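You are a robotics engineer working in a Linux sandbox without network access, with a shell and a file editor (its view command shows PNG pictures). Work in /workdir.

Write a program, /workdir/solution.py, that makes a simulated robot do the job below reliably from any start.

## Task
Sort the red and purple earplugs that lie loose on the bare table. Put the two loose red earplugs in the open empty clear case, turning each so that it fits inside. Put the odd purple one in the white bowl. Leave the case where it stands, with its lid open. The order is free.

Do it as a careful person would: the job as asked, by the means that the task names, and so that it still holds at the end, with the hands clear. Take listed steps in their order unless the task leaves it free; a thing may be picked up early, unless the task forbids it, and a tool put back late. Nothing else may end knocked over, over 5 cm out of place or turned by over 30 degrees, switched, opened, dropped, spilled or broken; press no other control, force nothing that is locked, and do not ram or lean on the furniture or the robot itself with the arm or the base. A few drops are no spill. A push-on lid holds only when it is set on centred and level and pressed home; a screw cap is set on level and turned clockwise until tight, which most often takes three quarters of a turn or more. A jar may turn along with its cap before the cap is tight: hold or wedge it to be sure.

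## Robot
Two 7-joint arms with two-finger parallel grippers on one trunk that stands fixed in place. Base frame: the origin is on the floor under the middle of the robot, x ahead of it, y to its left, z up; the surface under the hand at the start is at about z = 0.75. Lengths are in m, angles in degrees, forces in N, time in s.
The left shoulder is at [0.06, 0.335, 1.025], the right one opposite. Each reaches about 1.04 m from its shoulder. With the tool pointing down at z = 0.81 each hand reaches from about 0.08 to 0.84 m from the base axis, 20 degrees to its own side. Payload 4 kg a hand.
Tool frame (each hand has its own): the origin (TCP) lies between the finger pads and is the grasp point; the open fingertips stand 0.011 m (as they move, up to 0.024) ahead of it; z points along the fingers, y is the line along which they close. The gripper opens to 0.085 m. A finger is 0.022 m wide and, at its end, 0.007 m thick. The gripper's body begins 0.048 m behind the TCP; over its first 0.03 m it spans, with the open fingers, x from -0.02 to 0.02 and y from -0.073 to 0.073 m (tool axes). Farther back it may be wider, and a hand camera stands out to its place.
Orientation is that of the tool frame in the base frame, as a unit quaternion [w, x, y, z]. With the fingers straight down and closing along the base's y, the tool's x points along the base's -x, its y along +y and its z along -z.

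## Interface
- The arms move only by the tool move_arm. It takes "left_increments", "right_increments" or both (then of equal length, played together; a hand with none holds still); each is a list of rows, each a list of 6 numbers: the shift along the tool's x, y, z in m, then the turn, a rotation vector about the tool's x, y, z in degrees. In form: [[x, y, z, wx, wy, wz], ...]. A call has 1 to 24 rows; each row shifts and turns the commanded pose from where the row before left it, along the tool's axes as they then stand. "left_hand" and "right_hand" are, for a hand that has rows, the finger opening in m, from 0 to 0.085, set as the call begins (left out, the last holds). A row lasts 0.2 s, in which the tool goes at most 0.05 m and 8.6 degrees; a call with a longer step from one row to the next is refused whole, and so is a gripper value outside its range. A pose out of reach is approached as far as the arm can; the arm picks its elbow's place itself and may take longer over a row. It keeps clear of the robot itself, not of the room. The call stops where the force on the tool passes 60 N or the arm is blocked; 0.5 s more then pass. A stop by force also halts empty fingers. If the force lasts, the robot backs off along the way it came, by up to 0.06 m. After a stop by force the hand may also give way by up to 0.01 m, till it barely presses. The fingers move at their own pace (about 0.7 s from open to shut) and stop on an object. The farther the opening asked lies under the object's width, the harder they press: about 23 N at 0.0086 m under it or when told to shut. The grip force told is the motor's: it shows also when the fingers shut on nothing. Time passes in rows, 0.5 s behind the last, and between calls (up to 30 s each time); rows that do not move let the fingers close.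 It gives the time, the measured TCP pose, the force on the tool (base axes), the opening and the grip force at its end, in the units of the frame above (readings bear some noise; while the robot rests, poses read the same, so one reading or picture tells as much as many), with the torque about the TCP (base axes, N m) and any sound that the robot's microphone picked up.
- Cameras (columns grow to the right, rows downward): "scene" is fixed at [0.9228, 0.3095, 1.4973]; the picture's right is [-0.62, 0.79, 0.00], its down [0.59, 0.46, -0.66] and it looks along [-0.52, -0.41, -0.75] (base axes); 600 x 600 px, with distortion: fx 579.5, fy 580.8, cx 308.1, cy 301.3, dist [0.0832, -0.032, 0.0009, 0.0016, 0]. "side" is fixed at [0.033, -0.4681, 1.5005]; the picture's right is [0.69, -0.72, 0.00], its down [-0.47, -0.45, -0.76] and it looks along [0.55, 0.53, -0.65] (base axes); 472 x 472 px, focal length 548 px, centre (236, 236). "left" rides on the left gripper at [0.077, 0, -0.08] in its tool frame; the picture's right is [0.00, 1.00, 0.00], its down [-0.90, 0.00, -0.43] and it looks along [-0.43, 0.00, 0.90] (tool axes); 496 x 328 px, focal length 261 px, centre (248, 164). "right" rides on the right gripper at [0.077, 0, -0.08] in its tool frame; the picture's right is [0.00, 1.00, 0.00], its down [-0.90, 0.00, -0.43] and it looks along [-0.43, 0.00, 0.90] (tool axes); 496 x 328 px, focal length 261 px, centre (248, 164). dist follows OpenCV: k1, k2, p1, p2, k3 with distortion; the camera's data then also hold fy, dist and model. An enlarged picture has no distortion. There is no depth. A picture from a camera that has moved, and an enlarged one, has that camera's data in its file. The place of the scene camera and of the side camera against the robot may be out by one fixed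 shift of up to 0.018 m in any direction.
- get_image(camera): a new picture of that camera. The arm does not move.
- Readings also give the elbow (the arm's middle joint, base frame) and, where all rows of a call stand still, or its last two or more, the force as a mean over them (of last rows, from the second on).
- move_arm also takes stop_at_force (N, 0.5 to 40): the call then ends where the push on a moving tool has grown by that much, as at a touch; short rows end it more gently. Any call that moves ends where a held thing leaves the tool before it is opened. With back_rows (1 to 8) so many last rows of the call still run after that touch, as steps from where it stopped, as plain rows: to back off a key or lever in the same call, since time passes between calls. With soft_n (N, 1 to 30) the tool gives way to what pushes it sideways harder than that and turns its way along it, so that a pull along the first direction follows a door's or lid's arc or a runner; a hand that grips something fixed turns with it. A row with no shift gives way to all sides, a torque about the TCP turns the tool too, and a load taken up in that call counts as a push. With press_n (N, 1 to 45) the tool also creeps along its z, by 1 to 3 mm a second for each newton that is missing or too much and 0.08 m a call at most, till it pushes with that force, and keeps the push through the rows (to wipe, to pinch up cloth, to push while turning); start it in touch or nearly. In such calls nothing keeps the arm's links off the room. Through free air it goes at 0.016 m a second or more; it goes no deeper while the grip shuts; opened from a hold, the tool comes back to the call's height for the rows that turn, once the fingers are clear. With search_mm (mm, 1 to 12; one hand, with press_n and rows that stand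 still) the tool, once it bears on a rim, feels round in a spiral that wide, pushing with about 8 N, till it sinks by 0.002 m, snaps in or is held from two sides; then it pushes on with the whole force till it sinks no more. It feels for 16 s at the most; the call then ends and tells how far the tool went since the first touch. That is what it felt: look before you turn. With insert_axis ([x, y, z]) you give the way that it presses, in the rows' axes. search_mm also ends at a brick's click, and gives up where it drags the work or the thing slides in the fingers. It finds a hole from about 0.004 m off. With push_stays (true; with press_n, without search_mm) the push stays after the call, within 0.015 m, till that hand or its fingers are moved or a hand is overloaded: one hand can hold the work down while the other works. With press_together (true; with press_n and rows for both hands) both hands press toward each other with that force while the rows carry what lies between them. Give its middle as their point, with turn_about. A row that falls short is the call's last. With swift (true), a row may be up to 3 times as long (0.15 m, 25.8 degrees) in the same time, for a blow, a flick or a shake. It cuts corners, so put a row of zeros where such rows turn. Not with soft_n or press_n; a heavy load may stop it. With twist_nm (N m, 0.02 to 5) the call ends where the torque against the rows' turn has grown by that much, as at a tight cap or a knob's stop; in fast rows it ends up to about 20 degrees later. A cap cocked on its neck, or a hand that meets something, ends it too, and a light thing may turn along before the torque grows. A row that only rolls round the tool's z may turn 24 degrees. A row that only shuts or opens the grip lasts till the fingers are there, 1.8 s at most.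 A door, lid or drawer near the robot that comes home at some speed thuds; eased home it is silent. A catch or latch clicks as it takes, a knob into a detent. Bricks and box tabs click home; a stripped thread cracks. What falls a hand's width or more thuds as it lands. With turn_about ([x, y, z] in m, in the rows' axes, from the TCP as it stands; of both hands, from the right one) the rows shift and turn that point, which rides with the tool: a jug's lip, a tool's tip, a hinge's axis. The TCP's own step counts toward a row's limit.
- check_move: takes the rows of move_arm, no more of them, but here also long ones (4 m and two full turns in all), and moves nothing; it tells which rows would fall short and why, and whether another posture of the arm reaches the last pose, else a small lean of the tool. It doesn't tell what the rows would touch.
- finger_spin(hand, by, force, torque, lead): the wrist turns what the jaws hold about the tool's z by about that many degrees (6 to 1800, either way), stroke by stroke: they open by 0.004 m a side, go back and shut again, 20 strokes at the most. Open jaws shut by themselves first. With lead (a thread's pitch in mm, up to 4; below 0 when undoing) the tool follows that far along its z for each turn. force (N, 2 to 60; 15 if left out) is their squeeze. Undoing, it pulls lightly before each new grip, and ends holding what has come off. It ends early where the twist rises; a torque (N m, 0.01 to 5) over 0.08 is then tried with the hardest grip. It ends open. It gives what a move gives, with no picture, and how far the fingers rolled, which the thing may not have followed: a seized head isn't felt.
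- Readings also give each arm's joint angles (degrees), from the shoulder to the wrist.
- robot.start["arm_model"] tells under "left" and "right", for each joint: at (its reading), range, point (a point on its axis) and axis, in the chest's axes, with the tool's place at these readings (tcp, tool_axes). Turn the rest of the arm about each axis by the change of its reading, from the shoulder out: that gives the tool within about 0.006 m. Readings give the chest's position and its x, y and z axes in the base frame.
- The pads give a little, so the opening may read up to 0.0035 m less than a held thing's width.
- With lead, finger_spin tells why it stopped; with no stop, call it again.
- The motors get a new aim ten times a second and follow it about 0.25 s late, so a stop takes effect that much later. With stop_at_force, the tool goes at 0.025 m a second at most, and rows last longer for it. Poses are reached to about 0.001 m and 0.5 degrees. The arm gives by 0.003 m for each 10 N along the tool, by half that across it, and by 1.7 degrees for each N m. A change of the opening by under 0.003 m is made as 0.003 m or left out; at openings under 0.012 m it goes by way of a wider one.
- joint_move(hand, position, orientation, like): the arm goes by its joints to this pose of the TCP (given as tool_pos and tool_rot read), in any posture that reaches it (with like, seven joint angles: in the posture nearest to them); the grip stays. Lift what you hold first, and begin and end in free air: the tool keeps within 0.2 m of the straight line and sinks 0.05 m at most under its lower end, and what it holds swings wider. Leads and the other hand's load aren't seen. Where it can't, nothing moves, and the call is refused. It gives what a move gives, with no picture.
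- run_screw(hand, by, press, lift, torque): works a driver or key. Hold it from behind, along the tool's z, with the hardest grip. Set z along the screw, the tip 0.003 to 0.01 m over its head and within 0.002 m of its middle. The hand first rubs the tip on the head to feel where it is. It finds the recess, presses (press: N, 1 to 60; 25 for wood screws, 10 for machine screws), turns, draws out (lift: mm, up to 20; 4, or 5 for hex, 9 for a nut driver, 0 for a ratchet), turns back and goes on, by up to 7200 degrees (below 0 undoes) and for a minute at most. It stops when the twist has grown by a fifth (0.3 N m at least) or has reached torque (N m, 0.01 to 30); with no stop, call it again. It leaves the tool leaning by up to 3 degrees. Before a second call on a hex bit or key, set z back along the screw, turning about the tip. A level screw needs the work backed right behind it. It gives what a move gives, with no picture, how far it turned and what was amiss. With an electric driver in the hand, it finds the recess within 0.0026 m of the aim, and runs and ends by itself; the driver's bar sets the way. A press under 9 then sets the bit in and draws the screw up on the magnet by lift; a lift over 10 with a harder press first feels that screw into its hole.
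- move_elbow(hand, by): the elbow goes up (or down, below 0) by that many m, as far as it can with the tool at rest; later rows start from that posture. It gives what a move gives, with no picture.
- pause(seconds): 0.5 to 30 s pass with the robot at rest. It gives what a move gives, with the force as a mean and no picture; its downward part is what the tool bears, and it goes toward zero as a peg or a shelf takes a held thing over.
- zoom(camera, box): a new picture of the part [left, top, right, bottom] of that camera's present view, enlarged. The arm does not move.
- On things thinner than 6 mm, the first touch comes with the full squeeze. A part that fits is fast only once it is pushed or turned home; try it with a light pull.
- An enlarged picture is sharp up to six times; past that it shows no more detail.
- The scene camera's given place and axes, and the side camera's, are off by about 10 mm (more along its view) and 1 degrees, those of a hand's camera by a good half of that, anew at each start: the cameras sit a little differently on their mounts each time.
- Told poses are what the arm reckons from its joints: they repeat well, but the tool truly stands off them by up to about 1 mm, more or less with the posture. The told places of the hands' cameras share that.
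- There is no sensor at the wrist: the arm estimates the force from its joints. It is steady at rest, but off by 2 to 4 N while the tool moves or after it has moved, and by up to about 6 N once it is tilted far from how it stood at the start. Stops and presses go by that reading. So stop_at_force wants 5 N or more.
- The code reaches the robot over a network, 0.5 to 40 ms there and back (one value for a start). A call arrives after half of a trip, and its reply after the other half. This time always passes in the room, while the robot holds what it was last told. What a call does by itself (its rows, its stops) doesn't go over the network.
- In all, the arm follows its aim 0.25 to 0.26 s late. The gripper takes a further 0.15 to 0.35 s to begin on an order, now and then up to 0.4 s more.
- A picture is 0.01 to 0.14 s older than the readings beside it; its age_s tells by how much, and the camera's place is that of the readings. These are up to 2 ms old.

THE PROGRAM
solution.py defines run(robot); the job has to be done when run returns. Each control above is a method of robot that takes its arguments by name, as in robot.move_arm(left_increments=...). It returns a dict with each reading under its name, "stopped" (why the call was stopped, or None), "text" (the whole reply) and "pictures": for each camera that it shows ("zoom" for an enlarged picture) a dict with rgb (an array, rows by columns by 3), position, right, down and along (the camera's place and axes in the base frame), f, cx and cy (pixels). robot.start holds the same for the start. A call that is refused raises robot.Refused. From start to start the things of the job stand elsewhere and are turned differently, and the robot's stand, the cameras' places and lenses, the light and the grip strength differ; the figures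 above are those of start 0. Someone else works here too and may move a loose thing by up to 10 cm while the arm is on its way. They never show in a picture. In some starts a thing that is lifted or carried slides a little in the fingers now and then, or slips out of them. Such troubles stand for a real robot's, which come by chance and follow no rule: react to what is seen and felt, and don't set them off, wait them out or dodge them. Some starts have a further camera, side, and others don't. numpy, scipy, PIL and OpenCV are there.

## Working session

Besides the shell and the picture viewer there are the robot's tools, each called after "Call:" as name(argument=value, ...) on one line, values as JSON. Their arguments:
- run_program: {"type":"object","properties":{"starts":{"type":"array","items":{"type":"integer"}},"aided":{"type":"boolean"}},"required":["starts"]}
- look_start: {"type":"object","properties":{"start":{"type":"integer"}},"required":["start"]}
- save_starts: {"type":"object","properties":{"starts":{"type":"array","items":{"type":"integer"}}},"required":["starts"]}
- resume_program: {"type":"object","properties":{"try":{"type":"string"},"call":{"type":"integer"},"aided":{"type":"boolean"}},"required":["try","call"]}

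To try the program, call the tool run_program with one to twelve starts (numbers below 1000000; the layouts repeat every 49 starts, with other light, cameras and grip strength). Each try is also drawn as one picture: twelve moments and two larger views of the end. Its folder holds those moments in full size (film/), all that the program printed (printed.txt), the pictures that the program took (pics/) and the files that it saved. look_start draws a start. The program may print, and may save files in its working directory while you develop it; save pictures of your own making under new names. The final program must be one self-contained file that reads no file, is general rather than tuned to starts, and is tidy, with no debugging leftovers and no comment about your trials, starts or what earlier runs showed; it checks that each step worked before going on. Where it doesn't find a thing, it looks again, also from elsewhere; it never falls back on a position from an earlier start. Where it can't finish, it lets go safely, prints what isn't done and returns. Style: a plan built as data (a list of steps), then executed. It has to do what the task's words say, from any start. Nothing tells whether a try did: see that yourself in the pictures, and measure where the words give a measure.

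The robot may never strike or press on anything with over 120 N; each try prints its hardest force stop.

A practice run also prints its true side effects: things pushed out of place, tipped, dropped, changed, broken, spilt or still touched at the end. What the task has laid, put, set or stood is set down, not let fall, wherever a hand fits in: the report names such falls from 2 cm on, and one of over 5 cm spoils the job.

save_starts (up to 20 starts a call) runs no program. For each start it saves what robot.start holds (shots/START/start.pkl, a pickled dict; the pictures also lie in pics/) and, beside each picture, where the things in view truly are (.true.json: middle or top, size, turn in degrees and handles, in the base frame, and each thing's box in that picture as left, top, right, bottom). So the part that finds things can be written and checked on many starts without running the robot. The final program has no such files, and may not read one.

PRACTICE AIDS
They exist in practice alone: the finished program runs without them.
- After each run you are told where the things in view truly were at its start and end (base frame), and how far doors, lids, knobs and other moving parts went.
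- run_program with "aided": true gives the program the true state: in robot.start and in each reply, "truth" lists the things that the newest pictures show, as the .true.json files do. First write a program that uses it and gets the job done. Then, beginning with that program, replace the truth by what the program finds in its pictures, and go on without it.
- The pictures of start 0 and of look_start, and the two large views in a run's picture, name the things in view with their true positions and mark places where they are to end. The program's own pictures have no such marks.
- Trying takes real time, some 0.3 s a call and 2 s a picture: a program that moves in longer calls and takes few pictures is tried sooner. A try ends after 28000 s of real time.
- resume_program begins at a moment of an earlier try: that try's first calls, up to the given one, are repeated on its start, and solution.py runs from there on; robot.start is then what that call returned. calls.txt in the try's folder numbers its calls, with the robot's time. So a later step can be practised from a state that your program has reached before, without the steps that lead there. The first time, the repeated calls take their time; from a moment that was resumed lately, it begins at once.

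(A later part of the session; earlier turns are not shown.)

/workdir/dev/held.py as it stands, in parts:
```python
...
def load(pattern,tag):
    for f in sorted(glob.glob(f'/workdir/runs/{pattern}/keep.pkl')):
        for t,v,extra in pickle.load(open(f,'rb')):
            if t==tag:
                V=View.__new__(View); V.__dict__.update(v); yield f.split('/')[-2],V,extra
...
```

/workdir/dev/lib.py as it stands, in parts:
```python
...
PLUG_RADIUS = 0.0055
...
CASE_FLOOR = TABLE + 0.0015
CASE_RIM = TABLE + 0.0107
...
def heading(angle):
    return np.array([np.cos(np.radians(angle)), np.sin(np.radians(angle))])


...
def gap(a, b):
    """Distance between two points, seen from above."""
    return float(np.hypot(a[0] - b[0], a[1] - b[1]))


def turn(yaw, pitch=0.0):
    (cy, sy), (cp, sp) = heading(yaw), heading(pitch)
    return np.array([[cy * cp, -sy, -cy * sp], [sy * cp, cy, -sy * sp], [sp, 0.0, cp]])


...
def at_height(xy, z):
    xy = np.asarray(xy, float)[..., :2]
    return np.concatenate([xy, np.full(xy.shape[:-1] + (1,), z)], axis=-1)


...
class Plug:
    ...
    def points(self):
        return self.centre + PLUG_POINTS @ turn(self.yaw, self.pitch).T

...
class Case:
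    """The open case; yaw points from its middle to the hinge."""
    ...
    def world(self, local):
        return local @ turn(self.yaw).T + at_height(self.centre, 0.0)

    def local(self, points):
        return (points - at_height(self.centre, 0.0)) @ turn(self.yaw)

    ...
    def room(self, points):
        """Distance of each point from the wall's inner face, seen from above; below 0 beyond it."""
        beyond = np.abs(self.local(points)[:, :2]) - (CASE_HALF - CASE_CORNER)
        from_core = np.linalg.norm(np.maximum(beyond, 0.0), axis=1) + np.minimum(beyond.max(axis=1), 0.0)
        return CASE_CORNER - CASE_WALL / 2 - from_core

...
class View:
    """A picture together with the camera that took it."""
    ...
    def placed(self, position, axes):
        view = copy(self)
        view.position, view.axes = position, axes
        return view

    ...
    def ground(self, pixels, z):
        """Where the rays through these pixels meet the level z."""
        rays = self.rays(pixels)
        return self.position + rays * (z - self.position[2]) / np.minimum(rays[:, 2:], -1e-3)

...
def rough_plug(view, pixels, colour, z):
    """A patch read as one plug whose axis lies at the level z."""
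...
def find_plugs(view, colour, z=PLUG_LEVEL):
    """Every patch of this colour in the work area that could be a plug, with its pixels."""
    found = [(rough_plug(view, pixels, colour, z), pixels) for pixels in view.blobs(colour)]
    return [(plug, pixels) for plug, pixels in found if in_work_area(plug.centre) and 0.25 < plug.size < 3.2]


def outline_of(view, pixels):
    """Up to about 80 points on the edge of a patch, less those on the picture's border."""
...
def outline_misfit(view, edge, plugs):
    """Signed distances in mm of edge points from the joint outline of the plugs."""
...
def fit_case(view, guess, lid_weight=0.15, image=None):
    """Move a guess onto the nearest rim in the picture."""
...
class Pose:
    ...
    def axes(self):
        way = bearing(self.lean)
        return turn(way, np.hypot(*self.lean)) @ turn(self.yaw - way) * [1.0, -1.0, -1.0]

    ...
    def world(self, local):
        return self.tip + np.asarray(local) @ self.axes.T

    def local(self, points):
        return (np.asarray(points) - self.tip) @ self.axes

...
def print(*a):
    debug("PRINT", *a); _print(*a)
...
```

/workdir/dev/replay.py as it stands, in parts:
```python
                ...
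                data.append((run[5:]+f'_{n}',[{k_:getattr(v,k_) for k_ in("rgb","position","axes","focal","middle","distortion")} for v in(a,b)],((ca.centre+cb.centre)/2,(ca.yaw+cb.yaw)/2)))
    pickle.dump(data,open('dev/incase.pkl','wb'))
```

View /workdir/dev/a.png

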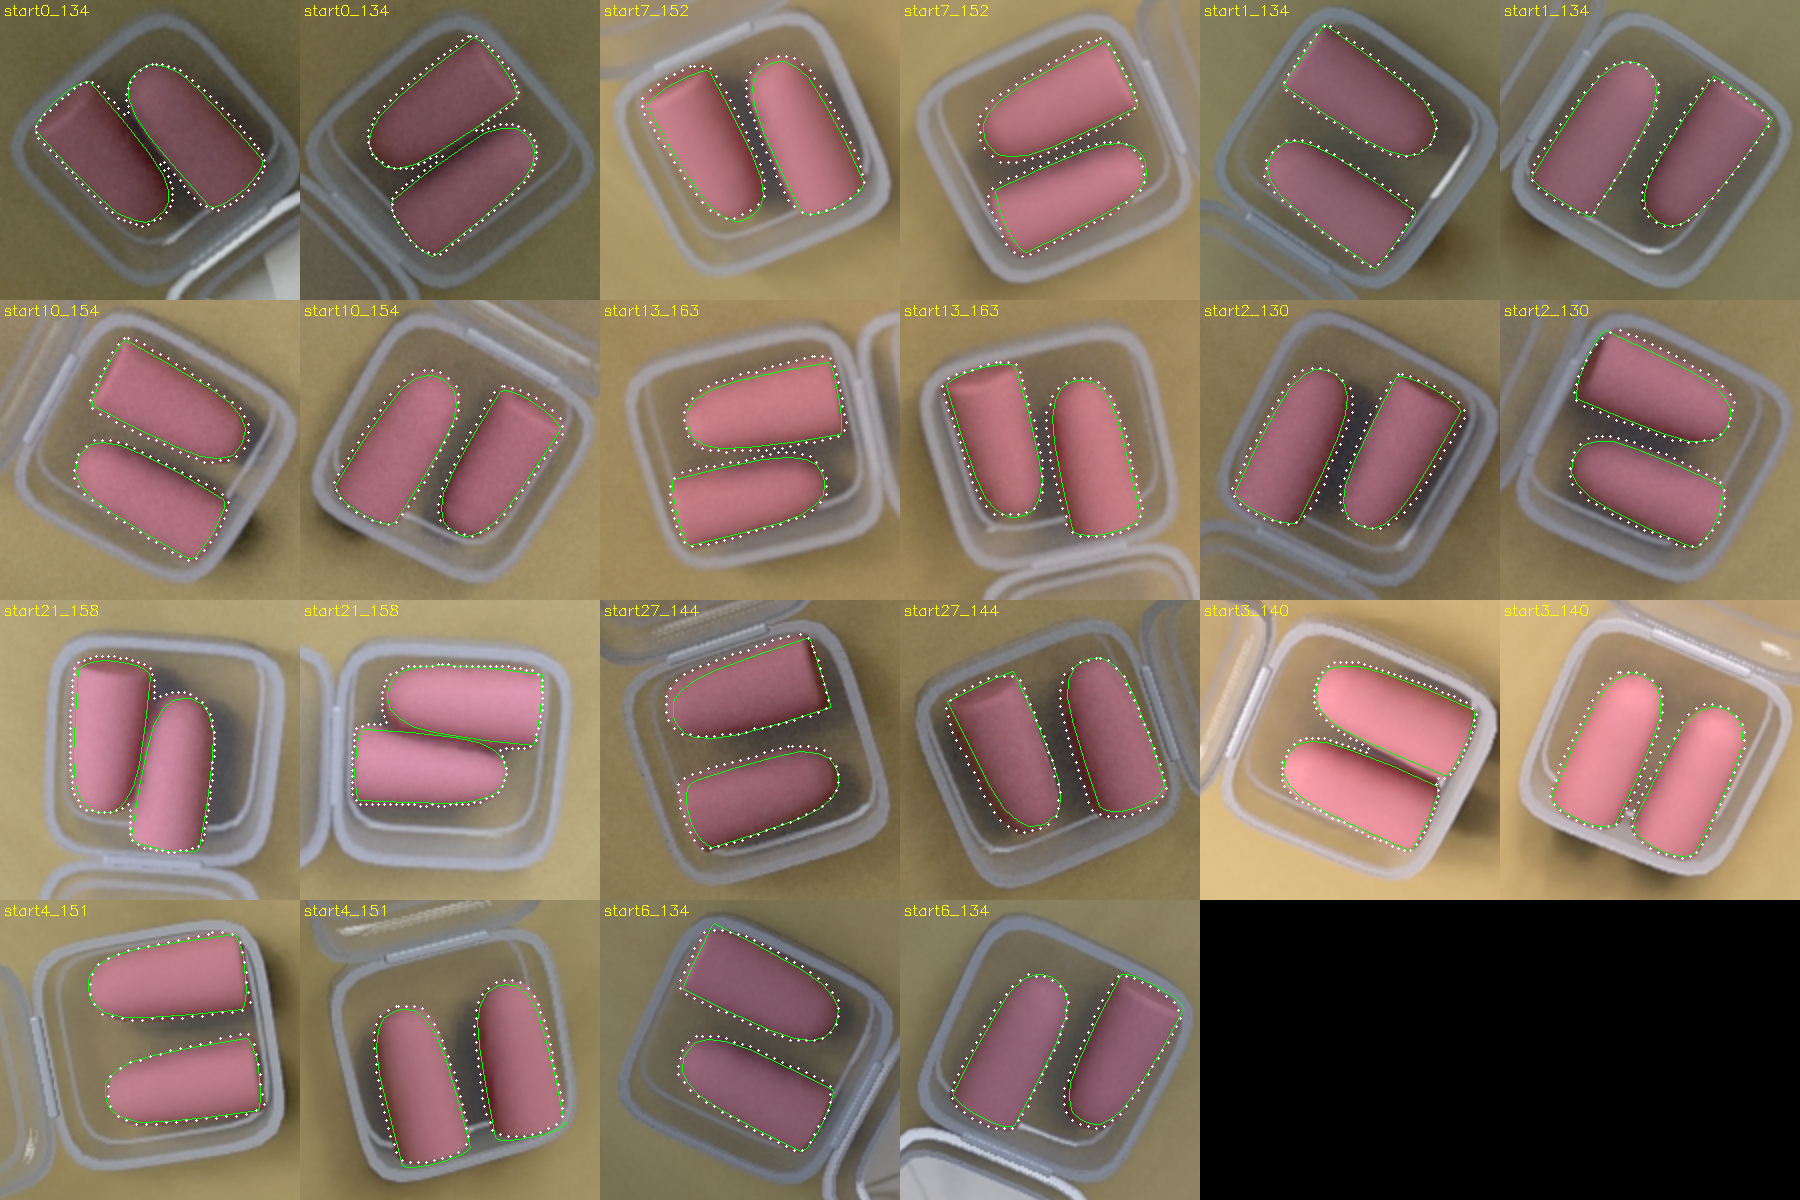

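```bash
cd /workdir && cat > dev/t12.py <<'E'
import sys,pickle,time; sys.path.insert(0,'dev')
from lib import *; import lib; from tile import *
lib.debug=lambda *a:None
def mk(d): V=View.__new__(View); V.__dict__.update(d); return V
def fit2(sightings, guesses, lying, case=None, nfev=30):
    edges=[]
    for view,pixels in sightings:
        edge=outline_of(view,pixels)
        floor=np.where(case.room(view.ground(edge,CASE_RIM))<0.001,-0.1,-np.inf) if case else -np.inf
        edges.append((view,edge,floor))
    free = 3 if lying else 5
    def shaped(values, flips):
        steps = np.pad(values[1:].reshape(len(guesses), free), ((0, 0), (0, 5 - free)))
        return [replace(g, centre=g.centre + s[[0, 1, 3]] / 1000, yaw=g.yaw + flip + 5 * s[2], pitch=(-g.pitch if flip else g.pitch) + 5 * s[4]) for g, s, flip in zip(guesses, steps, flips)]
    def misfit(values, flips):
        plugs = shaped(values, flips)
        return np.concatenate([np.maximum(outline_misfit(view, edge, plugs)-0.1*values[0],floor) for view, edge,floor in edges] + [0.03 * values])
    start = np.full(1+free * len(guesses), 0.01)
    fits = [(optimize.least_squares(misfit, start, args=(flips,), loss="soft_l1", f_scale=0.3, x_scale=100.0, max_nfev=nfev), flips) for flips in product((0, 180), repeat=len(guesses))]
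    fit, flips = min(fits, key=lambda pair: pair[0].cost)
    return shaped(fit.x, flips), float(np.abs(fit.fun).mean()), fit.x[0]*0.1
level=CASE_FLOOR+PLUG_RADIUS; ims=[]
for name,vs,(c,y) in pickle.load(open('dev/incase.pkl','rb')):
    views=[mk(v) for v in vs]; case=Case(c,y); point=at_height(c,level); sightings=[];sizes=[]
    cs=[max((fit_case(v,Case(c+[dx,dy,0],y)) for dx in(-.001,.001) for dy in (-.001,.001)),key=lambda k:k.score) for v in views]
    views=[v.placed(case.world(k.local(v.position)),v.axes@turn(k.yaw-case.yaw)) for v,k in zip(views,cs)]
    for view in views:
        found=[pair for pair in find_plugs(view,'red',level) if gap(pair[0].centre,point)<0.024]
        sightings.append((view,np.vstack([p for _,p in found]))); sizes.append(sum(p.size for p,_ in found))
    view,pixels=sightings[int(np.argmax(sizes))]; splits=[[pixels]]
    if max(sizes)>1.55:
        sides=[(pixels-pixels.mean(axis=0))@heading(a)>0 for a in (0,45,90,135)]; splits=[[pixels[s],pixels[~s]] for s in sides]
    o=f'{name:16s} {1000*gap(cs[0].centre,cs[1].centre):.1f}'
    for cs in (None,case):
        t=time.time()
        flat,m0,_=min([fit2(sightings,[rough_plug(view,p,'red',level) for p in sp],True,cs) for sp in splits],key=lambda f:f[1])
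        free,m1,b=fit2(sightings,flat,False,cs)
        o+=f' | flat {m0:.2f} free {m1:.2f} b{b:+.2f} '+' '.join(f'z{1000*(p.centre[2]-level):+.1f} p{p.pitch:+3.0f} top{1000*(p.points()[:,2].max()-level-PLUG_RADIUS):+.1f} r{1000*case.room(p.points()).min():+.1f}' for p in free).ljust(52)
    print(o.rstrip())
E
python3 dev/t12.py
```

```text
010_start0_102   0.7 | flat 0.25 free 0.11 b-0.05 z+1.1 p -4 top+1.9 r+1.2                             | flat 0.22 free 0.10 b+0.00 z+1.1 p -3 top+1.7 r+1.0
010_start0_134   0.8 | flat 0.26 free 0.12 b+0.04 z+1.2 p -4 top+1.9 r+1.4 z+1.4 p +1 top+1.3 r+2.7    | flat 0.25 free 0.12 b+0.07 z+1.2 p -3 top+1.9 r+1.2 z+1.4 p +2 top+1.2 r+2.7
010_start7_115   1.1 | flat 0.26 free 0.10 b-0.06 z+1.3 p -1 top+1.6 r+1.5                             | flat 0.26 free 0.10 b-0.06 z+1.3 p -1 top+1.6 r+1.5
010_start7_152   1.6 | flat 0.28 free 0.13 b+0.15 z+1.4 p +1 top+1.3 r+1.8 z+1.5 p -1 top+1.8 r+1.7    | flat 0.27 free 0.13 b+0.16 z+1.4 p +1 top+1.3 r+1.7 z+1.5 p -1 top+1.8 r+1.7
011_start1_97    0.5 | flat 0.19 free 0.10 b-0.14 z+1.0 p +1 top+0.9 r+1.1                             | flat 0.19 free 0.10 b-0.14 z+1.0 p +1 top+0.9 r+1.1
011_start1_134   0.8 | flat 0.20 free 0.10 b-0.11 z+1.1 p -1 top+1.2 r+1.1 z+1.0 p -3 top+1.5 r+0.4    | flat 0.20 free 0.09 b-0.10 z+1.1 p -1 top+1.2 r+1.1 z+1.0 p -3 top+1.5 r+0.4
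011_start10_115  1.0 | flat 0.19 free 0.11 b+0.06 z+0.8 p -2 top+1.2 r+2.6                             | flat 0.19 free 0.11 b+0.06 z+0.8 p -2 top+1.2 r+2.6
011_start10_154  1.1 | flat 0.23 free 0.10 b+0.04 z+1.4 p -1 top+1.6 r+0.8 z+0.8 p -3 top+1.4 r+2.6    | flat 0.23 free 0.10 b+0.05 z+1.4 p -1 top+1.6 r+0.7 z+0.8 p -3 top+1.4 r+2.6
011_start13_96   1.3 | flat 0.68 free 0.14 b+0.02 z+4.4 p-30 top+9.4 r-0.4                             | flat 0.50 free 0.12 b+0.06 z+4.8 p-30 top+9.8 r-0.7
011_start13_107  1.5 | flat 0.75 free 0.12 b+0.04 z+3.7 p-30 top+8.8 r-0.4                             | flat 0.49 free 0.10 b+0.06 z+4.0 p-30 top+9.0 r-0.6
011_start13_129  1.2 | flat 0.44 free 0.16 b-0.07 z+2.7 p -4 top+3.4 r+0.7                             | flat 0.35 free 0.15 b-0.01 z+2.5 p -6 top+3.7 r+0.6
011_start13_163  1.5 | flat 0.38 free 0.17 b+0.10 z+3.0 p -5 top+4.0 r+0.9 z+1.9 p +2 top+1.8 r+1.6    | flat 0.33 free 0.15 b+0.15 z+2.9 p -7 top+4.2 r+0.8 z+2.1 p -0 top+2.2 r+1.5
011_start18_116  0.4 | flat 0.88 free 0.12 b-0.06 z+3.2 p-27 top+7.9 r+1.3                             | flat 0.88 free 0.12 b-0.05 z+3.2 p-27 top+7.9 r+1.3
011_start18_127  0.3 | flat 0.90 free 0.11 b-0.09 z+3.2 p-27 top+7.9 r+1.3                             | flat 0.90 free 0.11 b-0.08 z+3.2 p-27 top+7.9 r+1.3
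011_start18_137  0.5 | flat 1.01 free 0.11 b-0.08 z+3.3 p-27 top+8.0 r+1.2                             | flat 1.01 free 0.11 b-0.08 z+3.3 p-27 top+8.0 r+1.2
011_start18_147  0.5 | flat 0.92 free 0.09 b-0.08 z+3.3 p-27 top+8.0 r+1.3                             | flat 0.90 free 0.09 b-0.08 z+3.3 p-27 top+8.0 r+1.3
011_start2_97    0.5 | flat 0.18 free 0.14 b+0.10 z+0.8 p +4 top+0.7 r+2.0                             | flat 0.18 free 0.14 b+0.10 z+0.8 p +4 top+0.7 r+2.0
011_start2_130   0.6 | flat 0.23 free 0.18 b+0.18 z+1.8 p -6 top+2.9 r+2.4 z+1.2 p +4 top+1.1 r+0.1    | flat 0.19 free 0.15 b+0.20 z+1.6 p -5 top+2.6 r+2.4 z+2.1 p-10 top+4.0 r-0.2
011_start21_119  2.5 | flat 0.27 free 0.15 b+0.07 z+1.5 p +1 top+1.4 r+1.6                             | flat 0.26 free 0.15 b+0.08 z+1.5 p +1 top+1.5 r+1.6
011_start21_158  2.0 | flat 0.24 free 0.14 b+0.03 z+1.3 p -2 top+1.6 r+1.0 z+1.5 p -1 top+1.6 r+1.5    | flat 0.22 free 0.13 b+0.04 z+1.3 p -2 top+1.7 r+0.9 z+1.5 p -0 top+1.6 r+1.5
011_start24_102  0.9 | flat 0.22 free 0.11 b+0.01 z+1.0 p -1 top+1.1 r+1.2                             | flat 0.22 free 0.11 b+0.01 z+1.0 p -1 top+1.1 r+1.2
011_start27_101  1.4 | flat 0.18 free 0.14 b+0.13 z+0.2 p +6 top+0.2 r+2.4                             | flat 0.17 free 0.14 b+0.13 z+0.2 p +7 top+0.2 r+2.4
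011_start27_144  1.7 | flat 0.19 free 0.13 b+0.18 z+1.1 p +1 top+1.0 r+2.5 z+1.2 p -3 top+1.7 r+0.6    | flat 0.17 free 0.13 b+0.18 z+1.0 p +1 top+1.0 r+2.5 z+1.1 p -2 top+1.6 r+0.6
011_start3_101   0.8 | flat 0.17 free 0.14 b+0.07 z+0.6 p -1 top+0.8 r+0.8                             | flat 0.17 free 0.13 b+0.07 z+0.6 p -1 top+0.8 r+0.8
011_start3_140   0.9 | flat 0.17 free 0.12 b+0.13 z+0.7 p -2 top+1.2 r+1.5 z+0.7 p +1 top+0.6 r+1.0    | flat 0.17 free 0.12 b+0.13 z+0.7 p -2 top+1.2 r+1.5 z+0.7 p +1 top+0.6 r+1.0
011_start4_100   1.1 | flat 0.15 free 0.11 b-0.01 z+0.7 p +1 top+0.7 r+0.9                             | flat 0.13 free 0.11 b+0.01 z+0.6 p +1 top+0.6 r+0.8
011_start4_151   1.0 | flat 0.17 free 0.14 b+0.01 z+0.7 p -4 top+1.4 r-0.9 z+0.8 p -0 top+0.8 r+0.9    | flat 0.15 free 0.13 b+0.05 z+0.7 p -5 top+1.6 r-1.0 z+0.8 p +0 top+0.8 r+0.9
011_start5_102   1.6 | flat 0.65 free 0.10 b-0.15 z+4.1 p-32 top+9.3 r-1.1                             | flat 0.58 free 0.09 b-0.11 z+4.1 p-29 top+9.0 r-1.4
011_start5_113   1.4 | flat 0.64 free 0.09 b-0.15 z+3.9 p-32 top+9.1 r-1.1                             | flat 0.58 free 0.08 b-0.12 z+3.8 p-29 top+8.8 r-1.3
011_start5_123   1.7 | flat 0.63 free 0.11 b-0.14 z+3.8 p-32 top+9.1 r-1.1                             | flat 0.57 free 0.10 b-0.09 z+3.8 p-28 top+8.7 r-1.4
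011_start5_134   1.4 | flat 0.64 free 0.10 b-0.14 z+3.9 p-31 top+9.1 r-1.1                             | flat 0.57 free 0.09 b-0.10 z+3.8 p-29 top+8.7 r-1.4
011_start6_97    0.7 | flat 0.19 free 0.10 b-0.09 z+1.0 p +1 top+0.9 r+2.0                             | flat 0.19 free 0.10 b-0.09 z+1.0 p +1 top+0.9 r+2.0
011_start6_134   0.7 | flat 0.18 free 0.11 b-0.07 z+0.8 p +1 top+0.8 r+1.9 z+0.8 p -5 top+1.8 r-0.5    | flat 0.15 free 0.10 b-0.04 z+0.8 p +1 top+0.7 r+1.9 z+0.7 p -2 top+1.1 r-0.7
```

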